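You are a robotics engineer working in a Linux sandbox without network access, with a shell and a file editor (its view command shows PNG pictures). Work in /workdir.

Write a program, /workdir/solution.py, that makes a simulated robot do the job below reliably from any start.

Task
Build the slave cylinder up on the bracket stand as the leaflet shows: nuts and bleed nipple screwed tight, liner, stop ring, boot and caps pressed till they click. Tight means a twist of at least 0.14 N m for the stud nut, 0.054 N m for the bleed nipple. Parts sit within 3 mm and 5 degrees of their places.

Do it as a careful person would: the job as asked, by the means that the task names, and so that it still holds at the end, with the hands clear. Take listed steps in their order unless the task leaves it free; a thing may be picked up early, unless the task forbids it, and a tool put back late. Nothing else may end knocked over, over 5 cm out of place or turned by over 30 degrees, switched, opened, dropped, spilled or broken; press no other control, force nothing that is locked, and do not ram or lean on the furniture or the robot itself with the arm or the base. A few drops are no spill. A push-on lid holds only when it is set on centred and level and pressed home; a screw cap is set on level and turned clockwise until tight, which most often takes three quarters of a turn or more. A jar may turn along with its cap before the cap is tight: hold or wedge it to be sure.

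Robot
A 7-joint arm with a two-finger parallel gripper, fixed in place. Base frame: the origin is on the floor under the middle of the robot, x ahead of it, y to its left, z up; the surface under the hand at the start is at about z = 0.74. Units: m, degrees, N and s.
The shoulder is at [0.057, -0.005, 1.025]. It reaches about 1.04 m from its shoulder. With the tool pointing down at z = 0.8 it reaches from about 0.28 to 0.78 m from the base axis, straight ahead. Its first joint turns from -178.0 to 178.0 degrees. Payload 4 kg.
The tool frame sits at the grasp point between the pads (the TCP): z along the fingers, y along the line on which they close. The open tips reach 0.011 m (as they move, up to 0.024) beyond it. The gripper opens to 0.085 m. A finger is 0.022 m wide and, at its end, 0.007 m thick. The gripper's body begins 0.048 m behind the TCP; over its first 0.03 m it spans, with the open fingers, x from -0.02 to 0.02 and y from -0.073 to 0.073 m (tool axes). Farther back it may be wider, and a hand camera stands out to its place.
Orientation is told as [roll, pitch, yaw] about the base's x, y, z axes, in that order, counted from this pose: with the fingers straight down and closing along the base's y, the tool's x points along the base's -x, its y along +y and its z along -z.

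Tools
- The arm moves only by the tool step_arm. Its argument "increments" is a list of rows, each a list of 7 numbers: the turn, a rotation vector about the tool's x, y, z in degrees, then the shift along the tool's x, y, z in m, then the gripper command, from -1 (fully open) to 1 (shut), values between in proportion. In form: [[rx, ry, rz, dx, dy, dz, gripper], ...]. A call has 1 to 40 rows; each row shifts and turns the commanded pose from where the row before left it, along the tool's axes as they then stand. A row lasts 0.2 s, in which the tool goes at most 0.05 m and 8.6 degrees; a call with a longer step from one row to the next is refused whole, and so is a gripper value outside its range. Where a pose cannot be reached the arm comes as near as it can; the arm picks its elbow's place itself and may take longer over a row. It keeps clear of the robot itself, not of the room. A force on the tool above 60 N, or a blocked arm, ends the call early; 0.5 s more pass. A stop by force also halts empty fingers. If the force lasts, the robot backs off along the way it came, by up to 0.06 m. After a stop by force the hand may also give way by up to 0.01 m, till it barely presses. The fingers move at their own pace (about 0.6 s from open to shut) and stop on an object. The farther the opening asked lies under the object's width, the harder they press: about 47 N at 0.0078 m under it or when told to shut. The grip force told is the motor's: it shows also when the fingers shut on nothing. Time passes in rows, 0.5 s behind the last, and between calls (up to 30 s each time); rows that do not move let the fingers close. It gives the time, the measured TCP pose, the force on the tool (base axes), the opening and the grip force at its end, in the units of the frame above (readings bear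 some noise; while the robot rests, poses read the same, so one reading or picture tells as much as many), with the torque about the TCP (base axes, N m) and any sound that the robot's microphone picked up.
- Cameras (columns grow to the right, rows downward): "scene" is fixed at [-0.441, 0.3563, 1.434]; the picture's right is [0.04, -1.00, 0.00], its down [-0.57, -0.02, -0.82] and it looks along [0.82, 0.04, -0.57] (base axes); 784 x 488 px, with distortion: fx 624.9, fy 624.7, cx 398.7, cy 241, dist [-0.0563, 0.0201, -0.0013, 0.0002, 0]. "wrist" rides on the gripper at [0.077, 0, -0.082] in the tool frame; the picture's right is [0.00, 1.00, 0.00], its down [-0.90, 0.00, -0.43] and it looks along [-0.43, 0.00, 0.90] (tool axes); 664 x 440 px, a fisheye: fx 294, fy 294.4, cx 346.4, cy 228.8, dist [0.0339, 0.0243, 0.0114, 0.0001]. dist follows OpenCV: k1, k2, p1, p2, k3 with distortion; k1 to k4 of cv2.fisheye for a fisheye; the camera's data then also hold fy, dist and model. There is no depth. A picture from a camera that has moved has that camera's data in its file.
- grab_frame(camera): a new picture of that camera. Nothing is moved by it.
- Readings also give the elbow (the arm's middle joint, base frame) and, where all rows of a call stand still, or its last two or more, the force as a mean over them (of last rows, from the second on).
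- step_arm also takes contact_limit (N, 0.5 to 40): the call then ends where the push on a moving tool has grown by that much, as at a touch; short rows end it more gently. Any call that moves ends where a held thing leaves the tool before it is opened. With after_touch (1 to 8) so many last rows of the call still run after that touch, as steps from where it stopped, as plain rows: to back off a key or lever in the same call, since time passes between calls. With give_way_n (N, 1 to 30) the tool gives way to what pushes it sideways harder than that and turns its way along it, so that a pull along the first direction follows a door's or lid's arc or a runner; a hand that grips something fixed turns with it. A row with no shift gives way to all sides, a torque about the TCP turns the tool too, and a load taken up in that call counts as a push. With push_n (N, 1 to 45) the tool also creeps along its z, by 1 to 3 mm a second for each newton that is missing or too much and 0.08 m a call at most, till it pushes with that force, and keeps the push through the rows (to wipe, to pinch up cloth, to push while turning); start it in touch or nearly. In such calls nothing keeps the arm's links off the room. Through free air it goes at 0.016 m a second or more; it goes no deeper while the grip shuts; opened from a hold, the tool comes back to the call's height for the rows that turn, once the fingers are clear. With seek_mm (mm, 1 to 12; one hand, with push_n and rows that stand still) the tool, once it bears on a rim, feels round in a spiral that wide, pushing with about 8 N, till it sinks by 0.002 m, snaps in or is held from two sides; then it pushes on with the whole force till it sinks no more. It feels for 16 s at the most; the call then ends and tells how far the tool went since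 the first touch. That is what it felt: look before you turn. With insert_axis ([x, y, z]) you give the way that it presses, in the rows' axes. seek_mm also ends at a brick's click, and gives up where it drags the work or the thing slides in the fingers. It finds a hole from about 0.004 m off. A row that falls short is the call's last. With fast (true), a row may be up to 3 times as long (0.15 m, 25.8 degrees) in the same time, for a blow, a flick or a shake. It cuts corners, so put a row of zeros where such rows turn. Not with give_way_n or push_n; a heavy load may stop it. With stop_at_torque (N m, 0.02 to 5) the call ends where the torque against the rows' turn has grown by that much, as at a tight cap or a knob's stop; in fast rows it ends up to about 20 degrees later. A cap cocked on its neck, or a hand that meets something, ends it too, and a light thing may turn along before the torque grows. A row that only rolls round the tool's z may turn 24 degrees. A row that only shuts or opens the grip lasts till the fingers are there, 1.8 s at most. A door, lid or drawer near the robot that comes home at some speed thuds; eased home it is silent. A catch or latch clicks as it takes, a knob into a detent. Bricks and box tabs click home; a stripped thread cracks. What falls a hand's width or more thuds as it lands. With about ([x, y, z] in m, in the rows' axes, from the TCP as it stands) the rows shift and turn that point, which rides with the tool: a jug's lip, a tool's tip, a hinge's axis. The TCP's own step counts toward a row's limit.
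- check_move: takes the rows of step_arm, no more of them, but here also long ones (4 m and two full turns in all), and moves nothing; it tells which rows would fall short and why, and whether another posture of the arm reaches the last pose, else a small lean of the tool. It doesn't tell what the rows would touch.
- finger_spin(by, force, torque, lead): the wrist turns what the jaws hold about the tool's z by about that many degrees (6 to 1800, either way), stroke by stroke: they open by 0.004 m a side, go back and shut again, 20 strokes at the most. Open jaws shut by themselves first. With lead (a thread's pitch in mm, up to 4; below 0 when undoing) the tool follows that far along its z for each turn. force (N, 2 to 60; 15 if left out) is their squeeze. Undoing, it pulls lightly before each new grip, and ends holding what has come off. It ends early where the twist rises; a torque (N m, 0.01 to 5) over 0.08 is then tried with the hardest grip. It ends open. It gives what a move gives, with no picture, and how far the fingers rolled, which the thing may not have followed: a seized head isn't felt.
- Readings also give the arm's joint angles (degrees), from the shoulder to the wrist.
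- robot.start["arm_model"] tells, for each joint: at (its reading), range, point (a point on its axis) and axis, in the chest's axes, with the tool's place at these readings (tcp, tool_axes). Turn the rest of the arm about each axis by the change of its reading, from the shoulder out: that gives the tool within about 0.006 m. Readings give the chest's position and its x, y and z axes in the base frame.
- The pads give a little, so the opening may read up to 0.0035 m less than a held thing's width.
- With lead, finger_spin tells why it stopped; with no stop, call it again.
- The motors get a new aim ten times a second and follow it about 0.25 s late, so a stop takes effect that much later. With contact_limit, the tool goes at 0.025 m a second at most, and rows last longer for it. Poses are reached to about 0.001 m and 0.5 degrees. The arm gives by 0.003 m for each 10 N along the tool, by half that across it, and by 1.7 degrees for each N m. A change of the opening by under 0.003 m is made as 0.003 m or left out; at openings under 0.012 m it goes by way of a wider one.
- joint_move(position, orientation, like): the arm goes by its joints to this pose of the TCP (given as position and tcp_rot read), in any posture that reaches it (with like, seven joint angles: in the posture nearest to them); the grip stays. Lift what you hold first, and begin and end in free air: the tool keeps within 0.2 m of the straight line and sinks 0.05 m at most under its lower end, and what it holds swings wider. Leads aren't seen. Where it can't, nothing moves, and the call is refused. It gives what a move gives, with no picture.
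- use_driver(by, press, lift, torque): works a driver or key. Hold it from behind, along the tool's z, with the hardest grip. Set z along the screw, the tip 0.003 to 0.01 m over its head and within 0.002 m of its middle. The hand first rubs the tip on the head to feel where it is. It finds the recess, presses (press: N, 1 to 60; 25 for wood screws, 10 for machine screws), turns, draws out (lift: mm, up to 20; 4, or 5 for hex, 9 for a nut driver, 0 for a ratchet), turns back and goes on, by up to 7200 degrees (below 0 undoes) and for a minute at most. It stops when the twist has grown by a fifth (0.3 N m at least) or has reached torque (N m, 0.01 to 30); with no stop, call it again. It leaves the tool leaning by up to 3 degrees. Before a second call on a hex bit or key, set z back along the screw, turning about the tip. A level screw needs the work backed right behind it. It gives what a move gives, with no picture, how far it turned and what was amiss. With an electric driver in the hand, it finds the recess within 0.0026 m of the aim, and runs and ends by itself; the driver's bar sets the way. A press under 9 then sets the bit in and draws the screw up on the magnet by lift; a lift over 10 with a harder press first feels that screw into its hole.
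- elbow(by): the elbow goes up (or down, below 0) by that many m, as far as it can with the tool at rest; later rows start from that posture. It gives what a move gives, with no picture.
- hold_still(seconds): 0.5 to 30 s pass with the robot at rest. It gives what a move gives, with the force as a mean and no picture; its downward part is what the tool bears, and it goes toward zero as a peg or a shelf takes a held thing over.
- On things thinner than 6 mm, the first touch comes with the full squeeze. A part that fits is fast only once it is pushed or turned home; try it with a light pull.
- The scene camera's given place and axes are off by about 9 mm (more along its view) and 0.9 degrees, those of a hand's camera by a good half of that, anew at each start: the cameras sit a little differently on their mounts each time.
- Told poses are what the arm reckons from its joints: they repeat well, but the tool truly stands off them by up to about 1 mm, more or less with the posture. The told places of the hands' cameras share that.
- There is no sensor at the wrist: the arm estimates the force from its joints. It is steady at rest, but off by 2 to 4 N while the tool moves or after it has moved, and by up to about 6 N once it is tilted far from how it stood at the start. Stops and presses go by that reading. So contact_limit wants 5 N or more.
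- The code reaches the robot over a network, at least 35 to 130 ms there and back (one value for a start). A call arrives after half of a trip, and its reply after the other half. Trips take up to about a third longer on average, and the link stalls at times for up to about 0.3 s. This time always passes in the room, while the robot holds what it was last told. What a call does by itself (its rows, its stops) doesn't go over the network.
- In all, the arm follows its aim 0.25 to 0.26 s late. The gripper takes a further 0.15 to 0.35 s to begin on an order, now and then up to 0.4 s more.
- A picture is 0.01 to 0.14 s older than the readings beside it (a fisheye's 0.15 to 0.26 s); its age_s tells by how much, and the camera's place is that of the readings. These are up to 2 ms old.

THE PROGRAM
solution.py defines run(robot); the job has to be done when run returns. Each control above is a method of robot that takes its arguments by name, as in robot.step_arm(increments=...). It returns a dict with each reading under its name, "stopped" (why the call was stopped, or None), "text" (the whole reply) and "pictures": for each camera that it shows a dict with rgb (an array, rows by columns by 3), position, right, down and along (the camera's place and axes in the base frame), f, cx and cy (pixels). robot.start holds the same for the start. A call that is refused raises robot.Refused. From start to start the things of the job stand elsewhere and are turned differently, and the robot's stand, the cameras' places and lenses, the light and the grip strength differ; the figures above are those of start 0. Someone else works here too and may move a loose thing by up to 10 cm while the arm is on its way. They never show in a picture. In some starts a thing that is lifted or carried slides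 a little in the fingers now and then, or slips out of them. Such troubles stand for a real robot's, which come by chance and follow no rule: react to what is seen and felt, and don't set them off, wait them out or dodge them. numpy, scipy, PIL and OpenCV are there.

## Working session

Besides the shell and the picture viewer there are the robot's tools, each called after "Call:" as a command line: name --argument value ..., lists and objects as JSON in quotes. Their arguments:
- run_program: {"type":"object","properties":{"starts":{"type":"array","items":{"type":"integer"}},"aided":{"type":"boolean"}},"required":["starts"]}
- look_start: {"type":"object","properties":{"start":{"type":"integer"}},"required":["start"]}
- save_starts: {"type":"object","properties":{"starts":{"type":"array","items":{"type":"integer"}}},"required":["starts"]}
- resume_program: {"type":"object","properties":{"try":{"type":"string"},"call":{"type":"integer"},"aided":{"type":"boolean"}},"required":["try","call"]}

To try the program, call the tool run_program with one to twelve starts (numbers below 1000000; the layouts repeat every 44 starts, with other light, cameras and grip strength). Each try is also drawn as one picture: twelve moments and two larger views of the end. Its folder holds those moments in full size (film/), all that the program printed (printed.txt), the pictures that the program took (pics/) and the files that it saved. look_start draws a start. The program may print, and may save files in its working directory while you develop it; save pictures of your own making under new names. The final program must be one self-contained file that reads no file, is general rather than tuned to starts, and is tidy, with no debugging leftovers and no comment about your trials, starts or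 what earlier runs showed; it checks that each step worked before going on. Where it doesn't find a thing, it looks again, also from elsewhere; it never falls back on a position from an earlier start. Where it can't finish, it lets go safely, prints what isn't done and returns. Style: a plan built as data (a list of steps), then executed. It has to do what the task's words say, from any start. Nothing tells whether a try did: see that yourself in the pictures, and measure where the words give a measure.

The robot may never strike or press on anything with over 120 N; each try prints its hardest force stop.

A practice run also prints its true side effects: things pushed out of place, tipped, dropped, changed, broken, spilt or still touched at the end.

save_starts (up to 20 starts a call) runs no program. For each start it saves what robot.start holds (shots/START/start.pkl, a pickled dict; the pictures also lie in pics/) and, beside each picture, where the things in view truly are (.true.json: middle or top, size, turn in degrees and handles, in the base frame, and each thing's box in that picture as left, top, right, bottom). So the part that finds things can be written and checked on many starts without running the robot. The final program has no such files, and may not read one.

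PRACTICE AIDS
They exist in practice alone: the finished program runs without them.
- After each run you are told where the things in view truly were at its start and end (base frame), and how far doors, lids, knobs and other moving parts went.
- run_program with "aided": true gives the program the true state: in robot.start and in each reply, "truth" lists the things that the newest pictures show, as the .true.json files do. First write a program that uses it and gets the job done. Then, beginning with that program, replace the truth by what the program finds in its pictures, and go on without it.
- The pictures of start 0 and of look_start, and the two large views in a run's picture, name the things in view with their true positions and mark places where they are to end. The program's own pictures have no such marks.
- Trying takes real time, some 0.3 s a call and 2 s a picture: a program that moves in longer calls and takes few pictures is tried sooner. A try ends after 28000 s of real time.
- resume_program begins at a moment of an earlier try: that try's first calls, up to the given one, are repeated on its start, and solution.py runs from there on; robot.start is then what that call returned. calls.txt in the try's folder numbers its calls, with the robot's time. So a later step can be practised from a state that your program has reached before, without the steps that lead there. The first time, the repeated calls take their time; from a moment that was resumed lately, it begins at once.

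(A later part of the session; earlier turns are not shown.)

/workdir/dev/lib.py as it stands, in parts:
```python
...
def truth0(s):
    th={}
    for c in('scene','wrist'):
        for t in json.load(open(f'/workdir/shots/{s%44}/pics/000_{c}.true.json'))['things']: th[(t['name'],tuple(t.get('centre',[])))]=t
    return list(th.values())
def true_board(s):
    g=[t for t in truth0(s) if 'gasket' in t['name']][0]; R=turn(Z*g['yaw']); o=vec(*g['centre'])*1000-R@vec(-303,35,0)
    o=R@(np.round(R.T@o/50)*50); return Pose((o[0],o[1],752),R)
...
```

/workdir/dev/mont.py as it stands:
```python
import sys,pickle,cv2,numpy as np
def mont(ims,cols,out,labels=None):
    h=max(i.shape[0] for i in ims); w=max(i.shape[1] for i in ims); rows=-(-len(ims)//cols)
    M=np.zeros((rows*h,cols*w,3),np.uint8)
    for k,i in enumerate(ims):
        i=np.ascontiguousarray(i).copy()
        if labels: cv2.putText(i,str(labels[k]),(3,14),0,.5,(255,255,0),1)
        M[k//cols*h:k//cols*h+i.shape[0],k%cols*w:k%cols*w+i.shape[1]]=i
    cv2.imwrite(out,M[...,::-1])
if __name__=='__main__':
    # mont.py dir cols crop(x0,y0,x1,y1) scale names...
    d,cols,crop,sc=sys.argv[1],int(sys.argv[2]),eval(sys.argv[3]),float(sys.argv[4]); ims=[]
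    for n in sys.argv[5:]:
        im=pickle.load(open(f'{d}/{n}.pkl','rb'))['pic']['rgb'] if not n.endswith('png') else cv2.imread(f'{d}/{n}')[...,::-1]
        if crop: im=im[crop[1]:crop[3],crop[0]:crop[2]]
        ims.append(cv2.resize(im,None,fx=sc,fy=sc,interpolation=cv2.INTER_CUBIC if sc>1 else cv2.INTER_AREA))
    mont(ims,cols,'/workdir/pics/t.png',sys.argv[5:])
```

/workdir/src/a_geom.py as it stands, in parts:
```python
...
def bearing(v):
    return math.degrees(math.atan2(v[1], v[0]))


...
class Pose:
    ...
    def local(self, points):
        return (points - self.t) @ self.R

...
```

```bash
cd /workdir; cat src/c_view.py src/d_board.py; cat dev/lib.py dev/t_stand.py
```

```text
# ---------------------------------------------------------------- pictures

class View:
    """A picture of the hand's fisheye camera; mount corrects the camera's told place."""

    def __init__(self, picture, tool, gap, mount):
        self.rgb = np.asarray(picture['rgb'], np.float32)
        self.focal, self.centre = vec(picture['f'], picture['fy']), vec(picture['cx'], picture['cy'])
        self.bend = np.r_[picture['dist'][::-1], 1]
        u, _, vt = np.linalg.svd(vec(picture['right'], picture['down'], picture['along']).T)
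        self.told = Pose(vec(*picture['position']) * 1000, u @ vt)
        self.tool, self.gap = tool, gap
        self.remount(mount)

    def remount(self, mount):
        self.pose = self.told * mount
        hand = np.zeros(self.rgb.shape[:2], np.uint8)
        for block in hand_blocks(self.gap)[:-2]:
            cv2.fillConvexPoly(hand, cv2.convexHull(self.project(self.tool(block)).round().astype(np.int32)), 1)
        rows, columns = np.indices(hand.shape)
        hand[np.hypot(columns - self.centre[0], rows - self.centre[1]) > 1.15 * self.focal[0]] = 1
        hand[[0, -1]] = hand[:, [0, -1]] = 1
        self.free = cv2.dilate(hand, np.ones((5, 5))) == 0

    def project(self, points, pose=None):
        seen = (pose or self.pose).local(points)
        radius = np.hypot(seen[..., 0], seen[..., 1]) + 1e-9
        off_axis = np.minimum(np.arctan2(radius, seen[..., 2]), 1.7)
        scale = off_axis * np.polyval(self.bend, off_axis ** 2) / radius
        return seen[..., :2] * scale[..., None] * self.focal + self.centre

    def ray(self, pixels):
        flat = (pixels - self.centre) / self.focal
        radius = off_axis = norm(flat)
        for _ in range(10):
            off_axis = radius / np.polyval(self.bend, off_axis ** 2)
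        seen = np.concatenate([unit(flat) * np.sin(off_axis)[..., None], np.cos(off_axis)[..., None]], -1)
        return seen @ self.pose.R.T

    def on_level(self, pixels, height):
        ray = self.ray(pixels)
        return self.pose.t + ray * ((height - self.pose.t[2]) / np.minimum(ray[..., 2], -.05))[..., None]

    def shows(self, pixels):
        index = np.clip(pixels.round(), 0, vec(*self.free.shape[::-1]) - 1).astype(int)
        return self.free[index[..., 1], index[..., 0]]

    def sample(self, pixels, image=None):
        """The picture's values at a two-dimensional array of pixel places."""
        image = self.rgb if image is None else image
        return cv2.remap(image, pixels.astype(np.float32), None, cv2.INTER_CUBIC, borderMode=cv2.BORDER_REPLICATE)

    def across(self, points, tangents, reach):
        """Colour profiles across model edges, in half pixels out to reach on both sides."""
        pixels = self.project(points)
        along = unit(self.project(points + .1 * tangents) - pixels)
        normals = along[:, ::-1] * (1, -1)
        line = pixels[:, None] + normals[:, None] * np.arange(-reach, reach + .1, .5)[:, None]
        return pixels, normals, sum(self.sample(line + k * along[:, None]) for k in (-1, 0, 1)) / 3

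    def edges(self, points, tangents, reach):
        """Finds the picture's edges near model edge points: which were found, where, and their normals."""
        pixels, normals, profiles = self.across(points, tangents, reach + 1)
        slope = norm(profiles[:, 2:] - profiles[:, :-2])
        offsets = np.arange(-reach - .5, reach + .6, .5)
        best = (slope * np.exp(-.5 * (offsets / reach) ** 2))[:, 1:-1].argmax(1) + 1
        before, peak, after = (slope[np.arange(len(best)), best + k] for k in (-1, 0, 1))
        offset = offsets[best] + .25 * (before - after) / np.minimum(before - 2 * peak + after, -1e-6)
        found = (peak >= before) & (peak >= after) & (peak > 5) & self.shows(pixels)
        return found, (pixels + normals * offset[:, None])[found], normals[found]


def circle(centre, radius, count=40):
    """Points and tangents of a level circle."""
    a = np.arange(count) * 2 * np.pi / count
    return centre + radius * np.c_[np.cos(a), np.sin(a), 0 * a], np.c_[-np.sin(a), np.cos(a), 0 * a]


def line(start, end, count):
    share = (np.arange(count)[:, None] + .5) / count
    return start + share * (end - start), np.tile(unit(end - start), (count, 1))


def joined(edges):
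    return tuple(np.vstack(column) for column in zip(*edges))


def slab_edges(x0, x1, y0, y1, top, foot, eye, count):
    """The outline of a flat box: the foot of the sides that face the eye, the top of the others."""
    corners = vec((x0, y0, 0), (x1, y0, 0), (x1, y1, 0), (x0, y1, 0))
    facing = (eye[1] < y0, eye[0] > x1, eye[1] > y1, eye[0] < x0)
    return [line(corners[k] + Z * level, corners[(k + 1) % 4] + Z * level, count // (1 + k % 2))
            for k, level in enumerate(np.where(facing, foot, top))]


def solve(residuals, size, scale, spread):
    """One robust Gauss-Newton step; spread is how far each unknown may be expected to move."""
    base = residuals(np.zeros(size))
    slopes = np.array([(residuals(.01 * e) - base) / .01 for e in np.eye(size)]).T
    step = np.zeros(size)
    for _ in range(10):
        weights = 1 / (1 + ((base + slopes @ step) / scale) ** 2)
        step = -np.linalg.solve(slopes.T @ (slopes * weights[:, None]) + np.diag(1 / spread ** 2),
                                slopes.T @ (weights * base))
    return step


def fit_pose(views, outline, pose, freedom, reaches=(4, 2, 2)):
    """Moves a pose along the rows of freedom(pose) till outline(eye), in its frame, lies on the pictures' edges."""
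    for reach in reaches:
        ways, matches = freedom(pose), []
        for view in views:
            points, tangents = outline(pose.local(view.pose.t))
            found, pixels, normals = view.edges(pose(points), tangents @ pose.R.T, reach)
            matches.append((view, points[found], pixels, normals))

        def residuals(step):
            moved = pose.nudged(step @ ways)
            return np.concatenate([((v.project(moved(p)) - px) * n).sum(1) for v, p, px, n in matches])

        pose = pose.nudged(solve(residuals, len(ways), reach / 5, np.full(len(ways), 3.)) @ ways)
    return pose


def match(views, outline, pose):
    """The share of the outline in view that has an edge of the pictures within a pixel."""
    hits = total = 0
    for view in views:
        points, tangents = outline(pose.local(view.pose.t))
        pixels = view.project(pose(points))
        found, edge, _ = view.edges(pose(points), tangents @ pose.R.T, 3)
        hits += (norm(edge - pixels[found]) < .9).sum()
        total += view.shows(pixels).sum()
    return hits / max(total, 15)


def moves(*which):
    """A freedom of so many of: shifts along x, y, z (0, 1, 2) and turns about them (3, 4, 5)."""
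    return lambda pose: np.eye(6)[list(which)]


# ---------------------------------------------------------------- board and stand

BOARD_LEVEL, BOARD_THICKNESS = 752., 12.
BOARD = (-369.8, 429., -225., 94.3)
STAND_BASE, STAND_BASE_TOP, BRACKET_TOP = (-99.1, 158.8, -70.8, 63.9), 10.8, 68.2
BIG_BORE, SMALL_BORE = vec(-25.4, -3.4, BRACKET_TOP), vec(85.6, -3.4, BRACKET_TOP)


def board_edges(eye):
    return joined(slab_edges(*BOARD, 0, 0, eye, 70))


def base_edges(eye):
    return joined(slab_edges(*STAND_BASE, STAND_BASE_TOP, 0, eye, 36))


def stand_edges(eye):
    return joined([base_edges(eye), circle(BIG_BORE, 40.55, 48), circle(BIG_BORE, 50.4, 48),
                   circle(SMALL_BORE, 19.4, 48)])


def plan_view(view, image, frame, box, pixel):
    """An image of the view, redrawn as seen from above on the level of the frame; 0 where hidden."""
    x, y = np.meshgrid(np.arange(box[0], box[1], pixel), np.arange(box[2], box[3], pixel))
    pixels = view.project(frame(np.dstack([x, y, 0 * x])))
    shown = view.shows(pixels)
    return (view.sample(pixels, image).T * shown.T).T, shown


def locate_stand(view):
    """The rough pose of the stand from its blue base, and the share of that base which shows blue."""
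    red, green, blue = cv2.GaussianBlur(view.rgb, (0, 0), 1).transpose(2, 0, 1) + 4
    is_blue = ((blue > 1.45 * red) & (blue > 1.1 * green)).astype(np.float32)
    x0, x1, y0, y1 = STAND_BASE
    size, best = (round((x1 - x0) / 3), round((y1 - y0) / 3)), (-1, None)
    for yaw in range(0, 180, 3):
        frame = Pose((*view.pose.t[:2], BOARD_LEVEL + STAND_BASE_TOP), turn(Z * yaw))
        seen, _ = plan_view(view, is_blue, frame, (-600, 600, -600, 600), 3)
        inside, around = (cv2.boxFilter(seen, -1, (size[0] + k, size[1] + k), normalize=False) for k in (0, 12))
        score = (2 * inside - around) / (size[0] * size[1])
        row, column = np.unravel_index(score.argmax(), score.shape)
        if score.max() > best[0]:
            best = score.max(), Pose(frame((3 * column - 600, 3 * row - 600, -STAND_BASE_TOP)), frame.R)
    share, middle = best
    if middle.y[:2] @ middle.t[:2] < 0:
        middle = middle * Pose(R=turn(Z * 180))
    return middle * Pose((-(x0 + x1) / 2, -(y0 + y1) / 2, 0)), share


def calibrate(views, mount, board, stand, level_known):
    """Fits the camera's mount together with the poses of board and stand to the edges in all views."""
    def varied(step):
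        flat = vec(0, 0, step[12], 0, 0, 0)
        return (mount * Pose(step[:3], turn(step[3:6] / 4)),
                board.nudged(flat + vec(*step[6:8], 0, 0, 0, step[8] / 4)),
                stand.nudged(flat + vec(*step[9:11], 0, 0, 0, step[11] / 4)))

    for reach in (9, 6, 4, 3, 2, 2):
        matches = []
        for (number, view), (body, outline) in itertools.product(enumerate(views), ((1, board_edges), (2, stand_edges))):
            pose = (mount, board, stand)[body]
            points, tangents = outline(pose.local(view.pose.t))
            found, pixels, normals = view.edges(pose(points), tangents @ pose.R.T, reach)
            matches.append((number, body, points[found], pixels, normals))

        def residuals(step):
            poses = varied(step)
            eyes = [view.told * poses[0] + slip for view, slip in zip(views, step[13:].reshape(-1, 3))]
            return np.concatenate([((views[k].project(poses[body](p), eyes[k]) - px) * n).sum(1)
                                   for k, body, p, px, n in matches])

        spread = np.r_[np.full(12, 10.), .001 if level_known else 1, np.full(3 * len(views), .15)]
        mount, board, stand = varied(solve(residuals, len(spread), reach / 6, spread))
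        for view in views:
            view.remount(mount)
    return mount, board, stand


import glob,pickle,json,sys,time,os
exec(''.join(open(f).read() for f in sorted(glob.glob('/workdir/src/*.py'))))
from mont import mont
np.set_printoptions(suppress=True,linewidth=200,precision=2)
def truth0(s):
    th={}
    for c in('scene','wrist'):
        for t in json.load(open(f'/workdir/shots/{s%44}/pics/000_{c}.true.json'))['things']: th[(t['name'],tuple(t.get('centre',[])))]=t
    return list(th.values())
def true_board(s):
    g=[t for t in truth0(s) if 'gasket' in t['name']][0]; R=turn(Z*g['yaw']); o=vec(*g['centre'])*1000-R@vec(-303,35,0)
    o=R@(np.round(R.T@o/50)*50); return Pose((o[0],o[1],752),R)
def blocks_on(v,im,blocks,proj):
    for b in blocks:
        for i,j in itertools.combinations(range(8),2):
            if bin(i^j).count('1')==1:
                q=proj(v.tool(np.linspace(b[i],b[j],8))); cv2.polylines(im,[(q*16).astype(np.int32)],False,(255,0,255),1,cv2.LINE_AA,4)
from lib import *
import time
for s in range(44):
    d=pickle.load(open(f'/workdir/shots/{s}/start.pkl','rb')); a=Arm(type('R',(),{'start':d}))
    v=View(d['pictures']['wrist'],a.pose,a.gap,Pose()); t=time.time(); p,sh=locate_stand(v); t=time.time()-t
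    T=true_board(s); print(s,(T.local(p.t)).round(0),round(wrap(bearing(p.x)-bearing(T.x))),round(float(sh),2),round(t,1),'fk',(tool_pose(a.joints).t-a.pose.t).round(1))
```

View /workdir/start0/pics/000_scene.png

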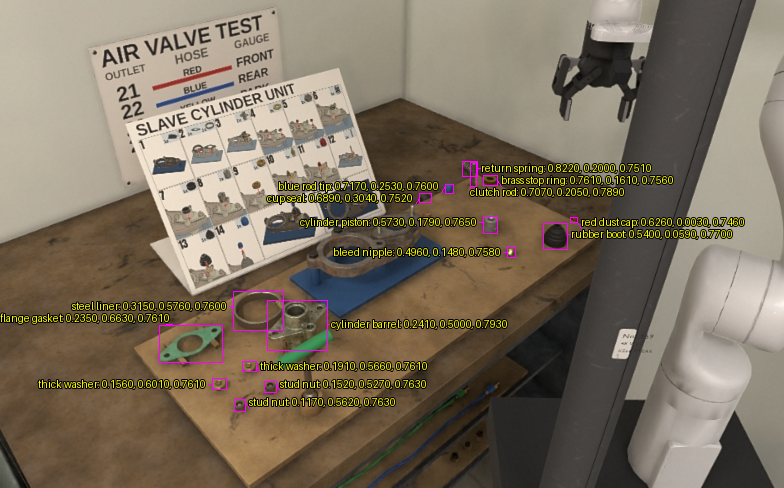

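View /workdir/start0/pics/000_wrist.png

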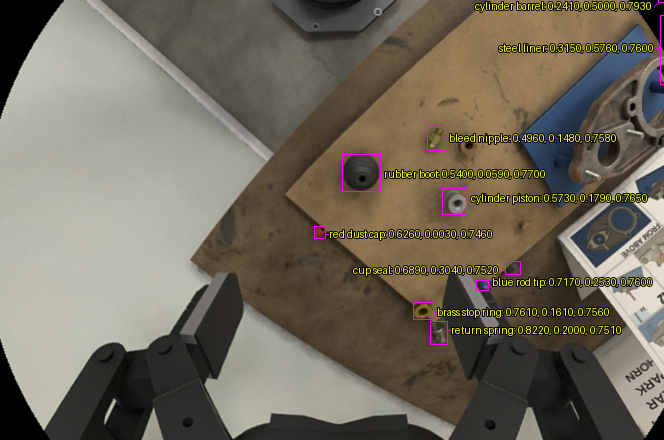

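```bash
cd /workdir; cat show_truth.py; python3 show_truth.py 0; cat dev/mont.py; cat dev/b.sh; cat dev/x.py; ls runs/009_start3 runs/009_start3/pics | head -120; cat shots/0/pics/000_wrist.true.json | head -60
```

```text
import json,sys,pickle
for s in map(int,sys.argv[1:]):
    d=pickle.load(open(f'shots/{s}/start.pkl','rb'))
    print('=== start',s,d['position'],d['tcp_rot'],d['joint angles'],d['pictures']['scene']['position'], d['chest position'])
    th={}
    for c in('scene','wrist'):
        for t in json.load(open(f'shots/{s}/pics/000_{c}.true.json'))['things']:
            th[(t['name'],tuple(t.get('centre',t.get('top',[]))))]=t
    for k in sorted(th):
        t=th[k]; print('  ',{a:b for a,b in t.items() if a!='box'})
=== start 0 [0.5207, 0.0393, 1.0224] [0.0, -0.1, -0.1] [-29.3, 33.1, -58.3, 81.7, 28.1, 80.5, 150.7] [-0.441   0.3563  1.434 ] [-0.0002, 0.0, 1.0247]
   {'name': 'bleed nipple', 'centre': [0.496, 0.148, 0.758], 'size': [0.014, 0.012, 0.028], 'yaw': 66.0, 'tilt': 90, 'foot_top_z': [0.752, 0.764]}
   {'name': 'blue rod tip', 'centre': [0.717, 0.253, 0.76], 'size': [0.016, 0.016, 0.016], 'yaw': -113.0, 'tilt': 0, 'foot_top_z': [0.752, 0.768]}
   {'name': 'brass stop ring', 'centre': [0.761, 0.161, 0.756], 'size': [0.029, 0.029, 0.009], 'yaw': -23.0, 'tilt': 0, 'foot_top_z': [0.752, 0.761]}
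   {'name': 'clutch rod', 'centre': [0.707, 0.205, 0.789], 'size': [0.008, 0.008, 0.074], 'yaw': -45.0, 'tilt': 0, 'foot_top_z': [0.752, 0.826]}
   {'name': 'cup seal', 'centre': [0.689, 0.304, 0.752], 'size': [0.025, 0.025, 0.01], 'yaw': 180.0, 'tilt': 47, 'foot_top_z': [0.736, 0.768]}
   {'name': 'cylinder barrel', 'centre': [0.241, 0.5, 0.793], 'size': [0.101, 0.091, 0.082], 'yaw': -45.0, 'tilt': 0, 'foot_top_z': [0.752, 0.834]}
   {'name': 'cylinder piston', 'centre': [0.573, 0.179, 0.765], 'size': [0.025, 0.025, 0.026], 'yaw': 171.0, 'tilt': 0, 'foot_top_z': [0.752, 0.778]}
   {'name': 'flange gasket', 'centre': [0.235, 0.663, 0.761], 'size': [0.102, 0.05, 0.002], 'yaw': -45.0, 'tilt': 0, 'foot_top_z': [0.76, 0.761]}
   {'name': 'red dust cap', 'centre': [0.626, 0.003, 0.746], 'size': [0.013, 0.013, 0.012], 'yaw': -139.0, 'tilt': 88, 'foot_top_z': [0.738, 0.755]}
   {'name': 'return spring', 'centre': [0.822, 0.2, 0.751], 'size': [0.024, 0.024, 0.034], 'yaw': 111.0, 'tilt': 90, 'foot_top_z': [0.735, 0.768]}
   {'name': 'rubber boot', 'centre': [0.54, 0.059, 0.77], 'size': [0.044, 0.044, 0.036], 'yaw': 70.0, 'tilt': 0, 'foot_top_z': [0.752, 0.788]}
   {'name': 'steel liner', 'centre': [0.315, 0.576, 0.76], 'size': [0.08, 0.08, 0.016], 'yaw': -45.0, 'tilt': 0, 'foot_top_z': [0.752, 0.768]}
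   {'name': 'stud nut', 'centre': [0.117, 0.562, 0.763], 'size': [0.013, 0.015, 0.006], 'yaw': -45.0, 'tilt': 0, 'foot_top_z': [0.76, 0.766]}
   {'name': 'stud nut', 'centre': [0.152, 0.527, 0.763], 'size': [0.013, 0.015, 0.006], 'yaw': -45.0, 'tilt': 0, 'foot_top_z': [0.76, 0.766]}
   {'name': 'thick washer', 'centre': [0.156, 0.601, 0.761], 'size': [0.019, 0.019, 0.002], 'yaw': -45.0, 'tilt': 0, 'foot_top_z': [0.76, 0.762]}
   {'name': 'thick washer', 'centre': [0.191, 0.566, 0.761], 'size': [0.019, 0.019, 0.002], 'yaw': -45.0, 'tilt': 0, 'foot_top_z': [0.76, 0.762]}
import sys,pickle,cv2,numpy as np
def mont(ims,cols,out,labels=None):
    h=max(i.shape[0] for i in ims); w=max(i.shape[1] for i in ims); rows=-(-len(ims)//cols)
    M=np.zeros((rows*h,cols*w,3),np.uint8)
    for k,i in enumerate(ims):
        i=np.ascontiguousarray(i).copy()
        if labels: cv2.putText(i,str(labels[k]),(3,14),0,.5,(255,255,0),1)
        M[k//cols*h:k//cols*h+i.shape[0],k%cols*w:k%cols*w+i.shape[1]]=i
    cv2.imwrite(out,M[...,::-1])
if __name__=='__main__':
    # mont.py dir cols crop(x0,y0,x1,y1) scale names...
    d,cols,crop,sc=sys.argv[1],int(sys.argv[2]),eval(sys.argv[3]),float(sys.argv[4]); ims=[]
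    for n in sys.argv[5:]:
        im=pickle.load(open(f'{d}/{n}.pkl','rb'))['pic']['rgb'] if not n.endswith('png') else cv2.imread(f'{d}/{n}')[...,::-1]
        if crop: im=im[crop[1]:crop[3],crop[0]:crop[2]]
        ims.append(cv2.resize(im,None,fx=sc,fy=sc,interpolation=cv2.INTER_CUBIC if sc>1 else cv2.INTER_AREA))
    mont(ims,cols,'/workdir/pics/t.png',sys.argv[5:])
#!/bin/bash
cd /workdir; cat dev/base.py dev/rob.py "$@" > solution.py; python3 -c "import ast;ast.parse(open('solution.py').read())"
O=.55*V+.75235*Z
def B(u,v,z): return O+(u*U+v*V+z*Z)/1000
def tip(w): return .0239+.05715*(math.sqrt(1-(-.1028+w/2/57.15)**2)-.9947)
def G(w): return float(np.clip(1-w/42.5,-1,1))
class X(Rob):
    def loc(s,w=None):
        w=s.o['finger_gap']*1000 if w is None else w
        d=s.p+s.R[:,2]*tip(w)-O; return np.round([d@U*1000,d@V*1000,d[2]*1000],2)
    def lg(s,tag=''):
        o=s.o; print(tag,'t',o['t'],'tip',s.loc(),'a',np.degrees(Rot.from_matrix(s.R@s.cR.T).as_rotvec()).round(1),'F',o['ft_force'],'T',o['ft_torque'],'gap',o['finger_gap'],'gf',o['grasp_force'],(o["stopped"] or "")[:60],{k:v for k,v in o.items() if k not in KNOWN and not k.startswith("stop")} or "")
    def to(s,P,R,w,**kw):
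        return s.go(P-R[:,2]*tip(w),R,**kw)
    def over(s,P,R,w,h=.96):
        if s.cp[2]<h-.01: s.go(np.r_[s.cp[:2],h])
        p=P-R[:,2]*tip(w); s.jm(np.r_[p[:2],h],R)
    def grip(s,w,n=4):
        s.g=G(w); return s.upd(s.r.step_arm(increments=[[0,0,0,0,0,0,s.g]]*n))
    def pick(s,P,R,w,ow,sq,name,lift=.03):
        s.over(P,R,w); s.to(P-R[:,2]*.025,R,w,g=G(ow),still=2); s.shot(name+'_a'); s.to(P,R,w,step=.008,still=1,contact_limit=8); s.lg(name+' at'); s.grip(w-sq); s.lg(name+' gripped')
        s.go(s.cp+lift*Z,step=.01,still=2); s.lg(name+' lifted'); s.shot(name+'_b')
    def truth(s,*names):
        for t in s.r.grab_frame(camera='wrist').get('truth',[]):
            if any(n in t['name'] for n in names):
                d=np.array(t['centre'])-O; print('   ',t['name'],np.round([d@U*1000,d@V*1000,d[2]*1000],1),t['yaw'],t['tilt'],t.get('foot_top_z'))
SX,SY=85.6,-3.4
def tloc(r,name):
    for t in r.r.grab_frame(camera='wrist')['truth']:
        if name in t['name']: return np.array(t['centre'])
def uv(p): d=np.array(p)-O; return d@U*1000,d@V*1000
runs/009_start3:
b0.pkl
b1.pkl
b2.pkl
b3.pkl
boot0.pkl
boot1.pkl
boot2.pkl
calls.txt
cap0.pkl
cap1.pkl
cap2.pkl
film
film.png
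k0.pkl
k1.pkl
k10.pkl
k11.pkl
k12.pkl
k13.pkl
k14.pkl
k2.pkl
k3.pkl
k4.pkl
k5.pkl
k6.pkl
k7.pkl
k8.pkl
k9.pkl
lag0.pkl
lag1.pkl
nip0.pkl
nip1.pkl
nip2.pkl
pics
pis0.pkl
pis1.pkl
pis2.pkl
printed.txt
seal0.pkl
seal1.pkl
seal2.pkl
solution.py
tip0.pkl
tip1.pkl
tip2.pkl

runs/009_start3/pics:
000_scene.json
000_scene.png
000_wrist.json
000_wrist.png
004_wrist.json
004_wrist.png
008_wrist.json
008_wrist.png
012_wrist.json
012_wrist.png
016_wrist.json
016_wrist.png
020_wrist.json
020_wrist.png
024_wrist.json
024_wrist.png
028_wrist.json
028_wrist.png
032_wrist.json
032_wrist.png
036_wrist.json
036_wrist.png
040_wrist.json
040_wrist.png
045_wrist.json
045_wrist.png
050_wrist.json
050_wrist.png
055_wrist.json
055_wrist.png
060_wrist.json
060_wrist.png
065_wrist.json
065_wrist.png
067_wrist.json
067_wrist.png
069_wrist.json
069_wrist.png
073_wrist.json
073_wrist.png
078_wrist.json
078_wrist.png
083_wrist.json
083_wrist.png
088_wrist.json
088_wrist.png
092_wrist.json
092_wrist.png
097_wrist.json
097_wrist.png
102_wrist.json
102_wrist.png
107_wrist.json
107_wrist.png
112_wrist.json
112_wrist.png
116_wrist.json
116_wrist.png
121_wrist.json
121_wrist.png
126_wrist.json
126_wrist.png
130_wrist.json
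130_wrist.png
135_wrist.json
135_wrist.png
139_wrist.json
139_wrist.png
144_wrist.json
144_wrist.png
149_wrist.json
149_wrist.png
{"time_s": 0.0, "things": [{"name": "flange gasket", "centre": [0.235, 0.663, 0.761], "size": [0.102, 0.05, 0.002], "yaw": -45.0, "tilt": 0, "foot_top_z": [0.76, 0.761]}, {"name": "cylinder barrel", "centre": [0.241, 0.5, 0.793], "size": [0.101, 0.091, 0.082], "yaw": -45.0, "tilt": 0, "foot_top_z": [0.752, 0.834], "box": [658, -31, 678, 2]}, {"name": "thick washer", "centre": [0.156, 0.601, 0.761], "size": [0.019, 0.019, 0.002], "yaw": -45.0, "tilt": 0, "foot_top_z": [0.76, 0.762]}, {"name": "thick washer", "centre": [0.191, 0.566, 0.761], "size": [0.019, 0.019, 0.002], "yaw": -45.0, "tilt": 0, "foot_top_z": [0.76, 0.762]}, {"name": "return spring", "centre": [0.822, 0.2, 0.751], "size": [0.024, 0.024, 0.034], "yaw": 111.0, "tilt": 90, "foot_top_z": [0.735, 0.768], "box": [430, 321, 447, 344]}, {"name": "cup seal", "centre": [0.689, 0.304, 0.752], "size": [0.025, 0.025, 0.01], "yaw": 180.0, "tilt": 47, "foot_top_z": [0.736, 0.768], "box": [505, 261, 520, 274]}, {"name": "cylinder piston", "centre": [0.573, 0.179, 0.765], "size": [0.025, 0.025, 0.026], "yaw": 171.0, "tilt": 0, "foot_top_z": [0.752, 0.778], "box": [442, 188, 467, 214]}, {"name": "clutch rod", "centre": [0.707, 0.205, 0.789], "size": [0.008, 0.008, 0.074], "yaw": -45.0, "tilt": 0, "foot_top_z": [0.752, 0.826]}, {"name": "steel liner", "centre": [0.315, 0.576, 0.76], "size": [0.08, 0.08, 0.016], "yaw": -45.0, "tilt": 0, "foot_top_z": [0.752, 0.768], "box": [660, 15, 701, 84]}, {"name": "stud nut", "centre": [0.117, 0.562, 0.763], "size": [0.013, 0.015, 0.006], "yaw": -45.0, "tilt": 0, "foot_top_z": [0.76, 0.766]}, {"name": "stud nut", "centre": [0.152, 0.527, 0.763], "size": [0.013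, 0.015, 0.006], "yaw": -45.0, "tilt": 0, "foot_top_z": [0.76, 0.766]}, {"name": "brass stop ring", "centre": [0.761, 0.161, 0.756], "size": [0.029, 0.029, 0.009], "yaw": -23.0, "tilt": 0, "foot_top_z": [0.752, 0.761], "box": [413, 302, 433, 319]}, {"name": "bleed nipple", "centre": [0.496, 0.148, 0.758], "size": [0.014, 0.012, 0.028], "yaw": 66.0, "tilt": 90, "foot_top_z": [0.752, 0.764], "box": [427, 127, 445, 150]}, {"name": "red dust cap", "centre": [0.626, 0.003, 0.746], "size": [0.013, 0.013, 0.012], "yaw": -139.0, "tilt": 88, "foot_top_z": [0.738, 0.755], "box": [314, 226, 325, 238]}, {"name": "rubber boot", "centre": [0.54, 0.059, 0.77], "size": [0.044, 0.044, 0.036], "yaw": 70.0, "tilt": 0, "foot_top_z": [0.752, 0.788], "box": [342, 154, 380, 191]}, {"name": "blue rod tip", "centre": [0.717, 0.253, 0.76], "size": [0.016, 0.016, 0.016], "yaw": -113.0, "tilt": 0, "foot_top_z": [0.752, 0.768], "box": [476, 280, 488, 290]}]}
```

```bash
cd /workdir/dev; cat > tab.py <<'E'
from lib import *
names=['return spring','cup seal','cylinder piston','brass stop ring','bleed nipple','red dust cap','rubber boot','blue rod tip','steel liner']
print('   '+''.join(f'{n[-14:]:>19}' for n in names))
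for s in range(44):
    T=true_board(s); th={t['name']:t for t in truth0(s)}
    r=f'{s:2d} {bearing(T.x):3.0f} {T.t[0]:3.0f},{T.t[1]:3.0f}'
    for n in names:
        if n in th:
            p=T.local(vec(*th[n]['centre'])*1000); r+=f"|{p[0]:4.0f},{p[1]:4.0f},{p[2]:3.0f} {th[n]['tilt']:3d}"
        else: r+='|'+' '*17
    print(r)
E
python3 tab.py
```

```text
         return spring           cup seal     ylinder piston     rass stop ring       bleed nipple       red dust cap        rubber boot       blue rod tip        steel liner
 0 -45 424,424| 440, 123, -1  90| 272, 102,  0  47| 279, -68, 13   0| 424,  52,  4   0| 246,-145,  6  90| 441,-155, -6  88| 340,-176, 18   0| 328,  86,  8   0|-185,  30,  8   0
 1 -45 389,389| 397,-143, 17   0| 291,  70,  5   0| 343,   6, 13   0| 212,  20,  4   0| 297,  21,  6  90| 441,-172, -6  88| 422, -85, 18   0| 394,  21,  8   0|-185,  30,  8   0
 2 -45 389,530| 200,  -0, 17   0| 280,   1,  5   0| 420, -74, 13   0| 395,  51,  4   0| 264, -72,  6  90| 347,-169,  6   0| 308,  71, 18   0| 456,  22, -4  88|-185,  30,  8   0
 3 -45 389,389| 371,  81, 17   0| 348,-167,  5   0| 235, -47, 13   0| 194,  43,  4   0| 238,  62,  6  90| 438,-216, -6   0| 421, -27, 18   0| 341,   9,  8   0|-185,  30,  8   0
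 4 -45 424,424| 282, -68, 17   0| 349,-151,  5   0| 256,  26, 13   0| 196,  13,  4   0| 349,-188,  6  90| 166,  89,  6   0| 418, -41, 18   0| 392,  89,  8   0|-185,  30,  8   0
 5 -45 424,424| 415,  72, 17   0| 232,  12,  5   0| 322,  22, 13   0| 415,-152,  4   0| 253, -56,  6  90| 470, -79, -6  90| 402,  20, 18   0| 376,  93,  8   0|-185,  30,  8   0
 6 -45 389,389| 415,  43, 17   0| 400, -14,  5   0| 252,-166, 13   0| 308,  63,  4   0| 317, -75,  6  90| 182, -50,  6   0| 298,  -2, 18   0| 425, -74,  8   0|-185,  56,  8   0
 7 -45 460,389| 401,  26, 17   0| 227,  84,  5   0| 224, -15, 13   0| 385, -83,  4   0| 263,-172,  6  90|                 | 304, -59, 18   0| 462,-139, -4 180|-185,  30,  8   0
 8 -45 354,495| 282,  -4, 17   0| 425, -19,  5   0| 321,-186, 13   0| 399,  67,  4   0| 439,-103, -6  90| 388,-106,  6   0| 412,-178, 18   0| 313,  84,  8   0|-169,  34,  8   0
 9 -45 460,460| 114,  92, 17   0| 350, -65,  5   0| 288,  81, 13   0| 319,-160,  4   0| 409, -26,  6  90| 316,-122,  6   0| 404,-114, 18   0| 355,  80,  8   0|-176,  54,  8   0
10 -45 424,495| 274,  92, 17   0| 189,  47,  5   0| 425, -13, 13   0| 399,-174,  4   0| 223,  86,  6  90| 408, -66,  6   0| 351,  -0, 18   0| 320,-214,  8   0|-185,  30,  8   0
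11 -45 354,495| 326,-103, 17   0| 286,  88,  5   0| 410,-175, 13   0| 289,-161,  4   0| 277, -80,  6  90| 392,  26,  6   0| 443,-100, 14  25| 274, -50,  8   0|-168,  44,  8   0
12 -45 424,354| 225,   5, 17   0| 391,-123,  5   0| 366, 126,  0  90| 398,  32,  4   0| -42,  95,  6  90| 317,  33,  6   0| 399, -60, 18   0| 272,  74,  8   0|-343,-193,  8   0
13 -90 500,  0| 300,  59, 17   0| 457,  44, -7 180| 411,-167, 13   0| 357,-175,  4   0| 248, -84,  6  90| 429, -12,  6   0| 426, -70, 18   0| 325, -91,  8   0|-158,  59,  8   0
14 -90 500,  0| 323,-133, 17   0| 330, 123, -7 180| 389,  91, 13   0| 336, -56,  4   0| 400,-103,  6  90| 381,  39,  6   0| 411,-165, 18   0| 439, -57, -4   0|-185,  30,  8   0
15 -45 495,354| 455, -12, -1  90| 336,-112,  5   0| 381,-125, 13   0| 363,-184,  4   0| 265,  60,  6  90| 243, -60,  6   0| 360,  -1, 18   0| 464,  72, -3 134|-166,  40,  8   0
16 -45 354,424| 289, -62, 17   0| 370,-164,  5   0| 399,  56, 13   0| 296,  85,  4   0|  50,-184,  6  90|                 | 207, -13, 18   0| 199,  60,  8   0|-185,  30,  8   0
17 -90 600, 50| 468,  34,  0  90| 252, -51,  5   0| 411, 122,  0  90| 325, 100,  1  48| 365, -16,  6  90| 303,-151,  6   0| 355,-159, 18   0| 188, -23,  8   0|-378,-198,  4  13
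18 -90 500,100| 214,  11, 17   0| 413, -30,  5   0| 269, 119,  0  90| 342, -19,  4   0| 347,  90,  6  90| 209,  84,  6   0| 423,  47, 18   0| 174,  89,  8   0|-185,  30,  8   0
19 -45 460,389| 410,  26, 17   0| 273, -55,  5   0| 461,-136,  0  90| 306,  74,  4   0| 313,-182,  6  90| 372,   9,  6   0| 407, -65, 18   0| 264,  19,  8   0|-185,  30,  8   0
20 -45 354,424| 189,  21, 17   0| 409,  24,  5   0| 197, -22, 13   0| 321,-182,  4   0| 404,-111,  6  90| 426,  62,  6   0| 260,  23, 18   0| 254, -75,  8   0|-185,  30,  8   0
21 -45 424,354| 405,  82, 17   0| 364, -42,  5   0| 361,  91, 13   0| 407, -94,  4   0|  32,-179,  6  90|                 | 293,   6, 18   0| 227,  81,  8   0|-163,  52,  8   0
22 -45 389,460| 279,  -7, 17   0| 340, 107,  0  90| 412,  68, 13   0| 416, -81,  4   0| 326, -13,  6  90| 262,-147,  6   0| 356,-172, 18   0| 376,   9,  8   0|-177,  40,  8   0
23 -45 460,389| 357, -92, 17   0| 411, -43,  5   0| 284, 118,  0  90| 424,  92,  4   6| 407,  19,  6  90| 346,  70,  6   0| 304,  -3, 18   0| 383,-158,  8   0|-185,  30,  8   0
24 -45 389,460| 325, -94, 17   0| 407,  67,  5   0| 264, -68, 13   0| 414, -80,  4   0| 390,  14,  6  90| 382,-176,  6   0| 307,  57, 18   0| 300,-163,  8   0|-185,  30,  8   0
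25 -45 460,389| 281,-159, 17   0| 266, -36,  5   0| 312, 127,  0  90| 428, -77,  4   0| 316, -55,  6  90| 241,  81,  6   0| 381,-145, 18   0| 382,  39,  8   0|-185,  30,  8   0
26 -90 500,-50| 456,  25, -1  90| 263,  86,  5   0| 379,-165, 13   0| 378, -16,  4   0| 347, -83,  6  90| 424,-161,  6   0| 445, -29, 13  24| 416,-120,  8   0|-191,  60,  8   0
27 -45 354,495| 285,-168, 17   0| 428,-138,  5   0| 420, -71, 13   0| 241, -15,  4   0| 372,  85,  6  90| 291, -61,  6   0| 350,-200, 18   0| 253,  48,  8   0|-185,  30,  8   0
28 -45 424,424| 192,  36, 17   0| 402,-171,  5   0| 318,  82, 13   0| 308, -48,  4   0| 304, -99,  6  90| 301,-175,  6   0| 385, -23, 18   0| 229, -13,  8   0|-185,  30,  8   0
29 -45 389,530| 206, -38, 17   0| 405,  90,  5   0| 255, -33, 13   0| 327, -69,  4   0| 451,  59, -6  90| 370,  87,  6   0| 444,-118, 13  24| 313, -11,  8   0|-185,  30,  8   0
30 -45 389,460| 233,  61, 17   0| 285, -69,  5   0| 276,  -4, 13   0| 388,-196,  4   0| 413,-147,  6  90| 324, -77,  6   0| 408, -88, 18   0| 347, 140, -4  90|-185,  30,  8   0
31 -45 495,424| 185,  69, 17   0| 233,  27,  5   0| 336,-214, 13   0| 439,-156,  0  35| 391,-128,  6  90| 269, -36,  6   0| 322, -49, 18   0| 397,-199,  8   0|-185,  30,  8   0
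32 -90 650,  0| 418,-150, 17   0| 338, -54,  5   0| 457, -20,  0  90| 210,  65,  4   0|  77, 110, -6  90| 369,-175,  6   0| 406,  58, 18   0| 326,-169,  8   0|-185,  30,  8   0
33 -90 500,-100| 326,  89, 17   0| 381,-168,  5   0| 232,  78, 13   0| 437,  58,  0  37| 375,  77,  6  90| 300, -77,  6   0| 398, -17, 18   0| 184, -35,  8   0|-357,-191,  8   0
34 -45 460,460| 191,  27, 17   0| 355,-200,  5   0| 461,  44,  0  90| 435, -95,  1  48| 284,-142,  6  90| 408,-167,  6   0| 278, -31, 18   0| 347, -50,  8   0|-185,  30,  8   0
35 -45 354,495| 271, 116,  0  90| 369,  11,  5   0| 253, -72, 13   0| 227, -10,  4   0| 409, -10,  6  90| 373, -33,  6   0| 381,-205, 18   0| 384,  63,  8   0|-185,  30,  8   0
36 -45 424,495| 296,  29, 17   0| 396, 107,  0  90| 276, 127,  0  90| 377, -13,  4   0| 392,  30,  6  90| 462, -94, -6  88| 416,-156, 18   0| 361,-169,  8   0|-161,  55,  8   0
37 -45 354,424| 408, -14, 17   0| 414,-105,  5   0| 198,  44, 13   0| 352,  94,  4   0| 382,-202,  6  90| 366, -53,  6   0| 291, -25, 18   0| 280,-172,  8   0|-185,  30,  8   0
38 -90 500,-50| 246,  32, 17   0| 354, -78,  5   0| 382,  85, 13   0| 437,  25,  0  39| 406, -30,  6  90| 457, -16, -6 180| 412,-113, 18   0| 414,-186,  8   0|-185,  30,  8   0
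39 -45 495,424| 307, -86, 17   0| 424, -34,  5   0| 389,-135, 13   0| 243,  33,  4   0| 437,-137, -6  90|                 | 349,-210, 18   0| 478,  31, -4  90|-188,  48,  8   0
40 -90 500,-50| 394,  21, 17   0| 213,  13,  5   0| 220,  66, 13   0| 341,-133,  4   0| 414, -25,  6  90| 424,-143,  6   0| 420, -76, 18   0| 397,  84,  8   0|-185,  48,  8   0
41 -45 354,424| 323,  84, 17   0| 409, -66,  5   0| 461,-126,  0  90| 248,  38,  4   0| 451, -33, -6  90| 147,-102,  6   0| 348,-141, 18   0| 262, -58,  8   0|-185,  30,  8   0
42 -45 495,424| 266,  -9, 17   0| 309, 101,  0  55| 330,  -5, 13   0| 331, -67,  4   0| 266,-159,  6  90| 204, -45,  6   0| 341,-166, 18   0| 411,-121,  8   0|-184,  41,  8   0
43 -45 495,424| 351,-161, 17   0| 428,-122,  5   0| 280, -49, 13   0| 421,   3,  4   0| 420,  62,  6  90| 152,-181,  6   0| 219, -15, 18   0| 388, -54,  8   0|-185,  30,  8   0
```

```bash
cd /workdir; python3 dev/mont.py runs/009_start3 6 "(286,165,406,285)" 2.6 pis0 nip0 seal0 cap0 boot0 tip0 pis1 nip1 seal1 cap1 boot1 tip1 pis2 nip2 seal2 cap2 boot2 tip2; cat runs/009_start3/solution.py | tail -40; python3 - <<'E'
import cv2,sys
sys.path.insert(0,'dev')
from mont import mont
ims=[cv2.resize(cv2.imread(f'shots/{s}/pics/000_wrist.png')[...,::-1],None,fx=.4,fy=.4,interpolation=cv2.INTER_AREA) for s in range(44)]
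mont(ims,7,'pics/t2.png',list(range(44)))
E
```

```text
def Rz_(a):
    c,s=np.cos(a),np.sin(a); o=np.zeros_like(c); return np.stack([np.stack([c,-s,o],-1),np.stack([s,c,o],-1),np.stack([o,o,o+1],-1)],-2)
def Ry_(a):
    c,s=np.cos(a),np.sin(a); o=np.zeros_like(c); return np.stack([np.stack([c,o,s],-1),np.stack([o,o+1,o],-1),np.stack([-s,o,c],-1)],-2)
SH=np.array([.06,0,1.0248]); L1,L2,L3=.4208,.3143,.3095
def ik(p,R,sw=0.):
    w=np.asarray(p)-L3*R[:,2]-SH; d=np.linalg.norm(w)
    c=(d*d-L1*L1-L2*L2)/(2*L1*L2)
    if abs(c)>1: return None
    q4=np.arccos(c); n=w/d; up=unit(np.array([0,0,1.])-n*n[2]); side=np.cross(n,up)
    a=np.arccos((L1*L1+d*d-L2*L2)/(2*L1*d)); e=n*np.cos(a)+np.sin(a)*(up*np.cos(sw)+side*np.sin(sw))
    q1=np.arctan2(e[1],e[0]); q2=np.arccos(e[2])
    if e[0]*n[0]+e[1]*n[1]<0: q1=np.arctan2(-e[1],-e[0]); q2=-q2
    A=Rz_(q1)@Ry_(q2); f=A.T@(w-L1*e); q3=-np.arctan2(f[1],f[0]); A=A@Rz_(-q3)@Ry_(q4)
    z=A.T@R[:,2]; q5=-np.arctan2(z[1],z[0]); q6=np.arccos(z[2]); A=A@Rz_(-q5)@Ry_(q6)
    x=A.T@(-R[:,0]); q7=-np.arctan2(x[1],x[0])
    return np.degrees([q1,q2,q3,q4,q5,q6,q7])
def down(yaw): return rpy2R([0,0,yaw])
def run(robot):
    r=Rob(robot); O=.55*V; k=0
    def view(u,v,z,yaw,t=0,name=None,jm=True):
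        p=O+u*U+v*V+z*Z; R=down(yaw)@rotv([0,1,0],t)
        q=ik(p,R)
        if q is None or abs(q[6])>165 or abs(q[5])>112 or q[3]>142: print('skip',name,q); return
        if r.cp[2]<.93: r.go(np.r_[r.cp[:2],.94])
        r.jm(np.r_[p[:2],max(z,.95)],R)
        r.go(p,R,still=2); r.log(name); r.shot(name)
    for u,v,z,yaw in [(0,-.1,1.05,225),(-.2,-.1,1.0,135),(.2,-.1,1.0,315),(.25,-.1,.95,225),(-.2,-.1,.95,315),(.25,-.1,.95,135),(-.2,-.1,.95,225),(.03,-.05,.95,45+40),(.03,-.05,.95,45-60)]:
        view(u,v,z,yaw,name=f'k{k}'); k+=1
    for yaw in (135,225,315):
        for t in (0,-25): view(.085,-.003,.88,yaw,t,name=f'k{k}'); k+=1
    r.go(r.cp+.05*Z,down(225)); r.shot('lag0'); r.upd(robot.hold_still(seconds=1)); r.shot('lag1')
    k=0
    for yaw in (135,225,315):
        view(-.185,-.08,.875,yaw,name=f'b{k}'); k+=1
    view(-.08,-.13,.81,135+20,name=f'b{k}'); k+=1
    for n,u,v,z in[('pis',.235,-.047,.81),('nip',.238,.05,.8),('seal',.348,-.167,.8),('cap',.438,-.216,.8),('boot',.421,-.027,.83),('tip',.32,.0,.85)]:
        for j,yaw in enumerate((135,225,300)):
            view(u,v,z,yaw,name=f'{n}{j}')
    r.go(r.cp+.1*Z)
```

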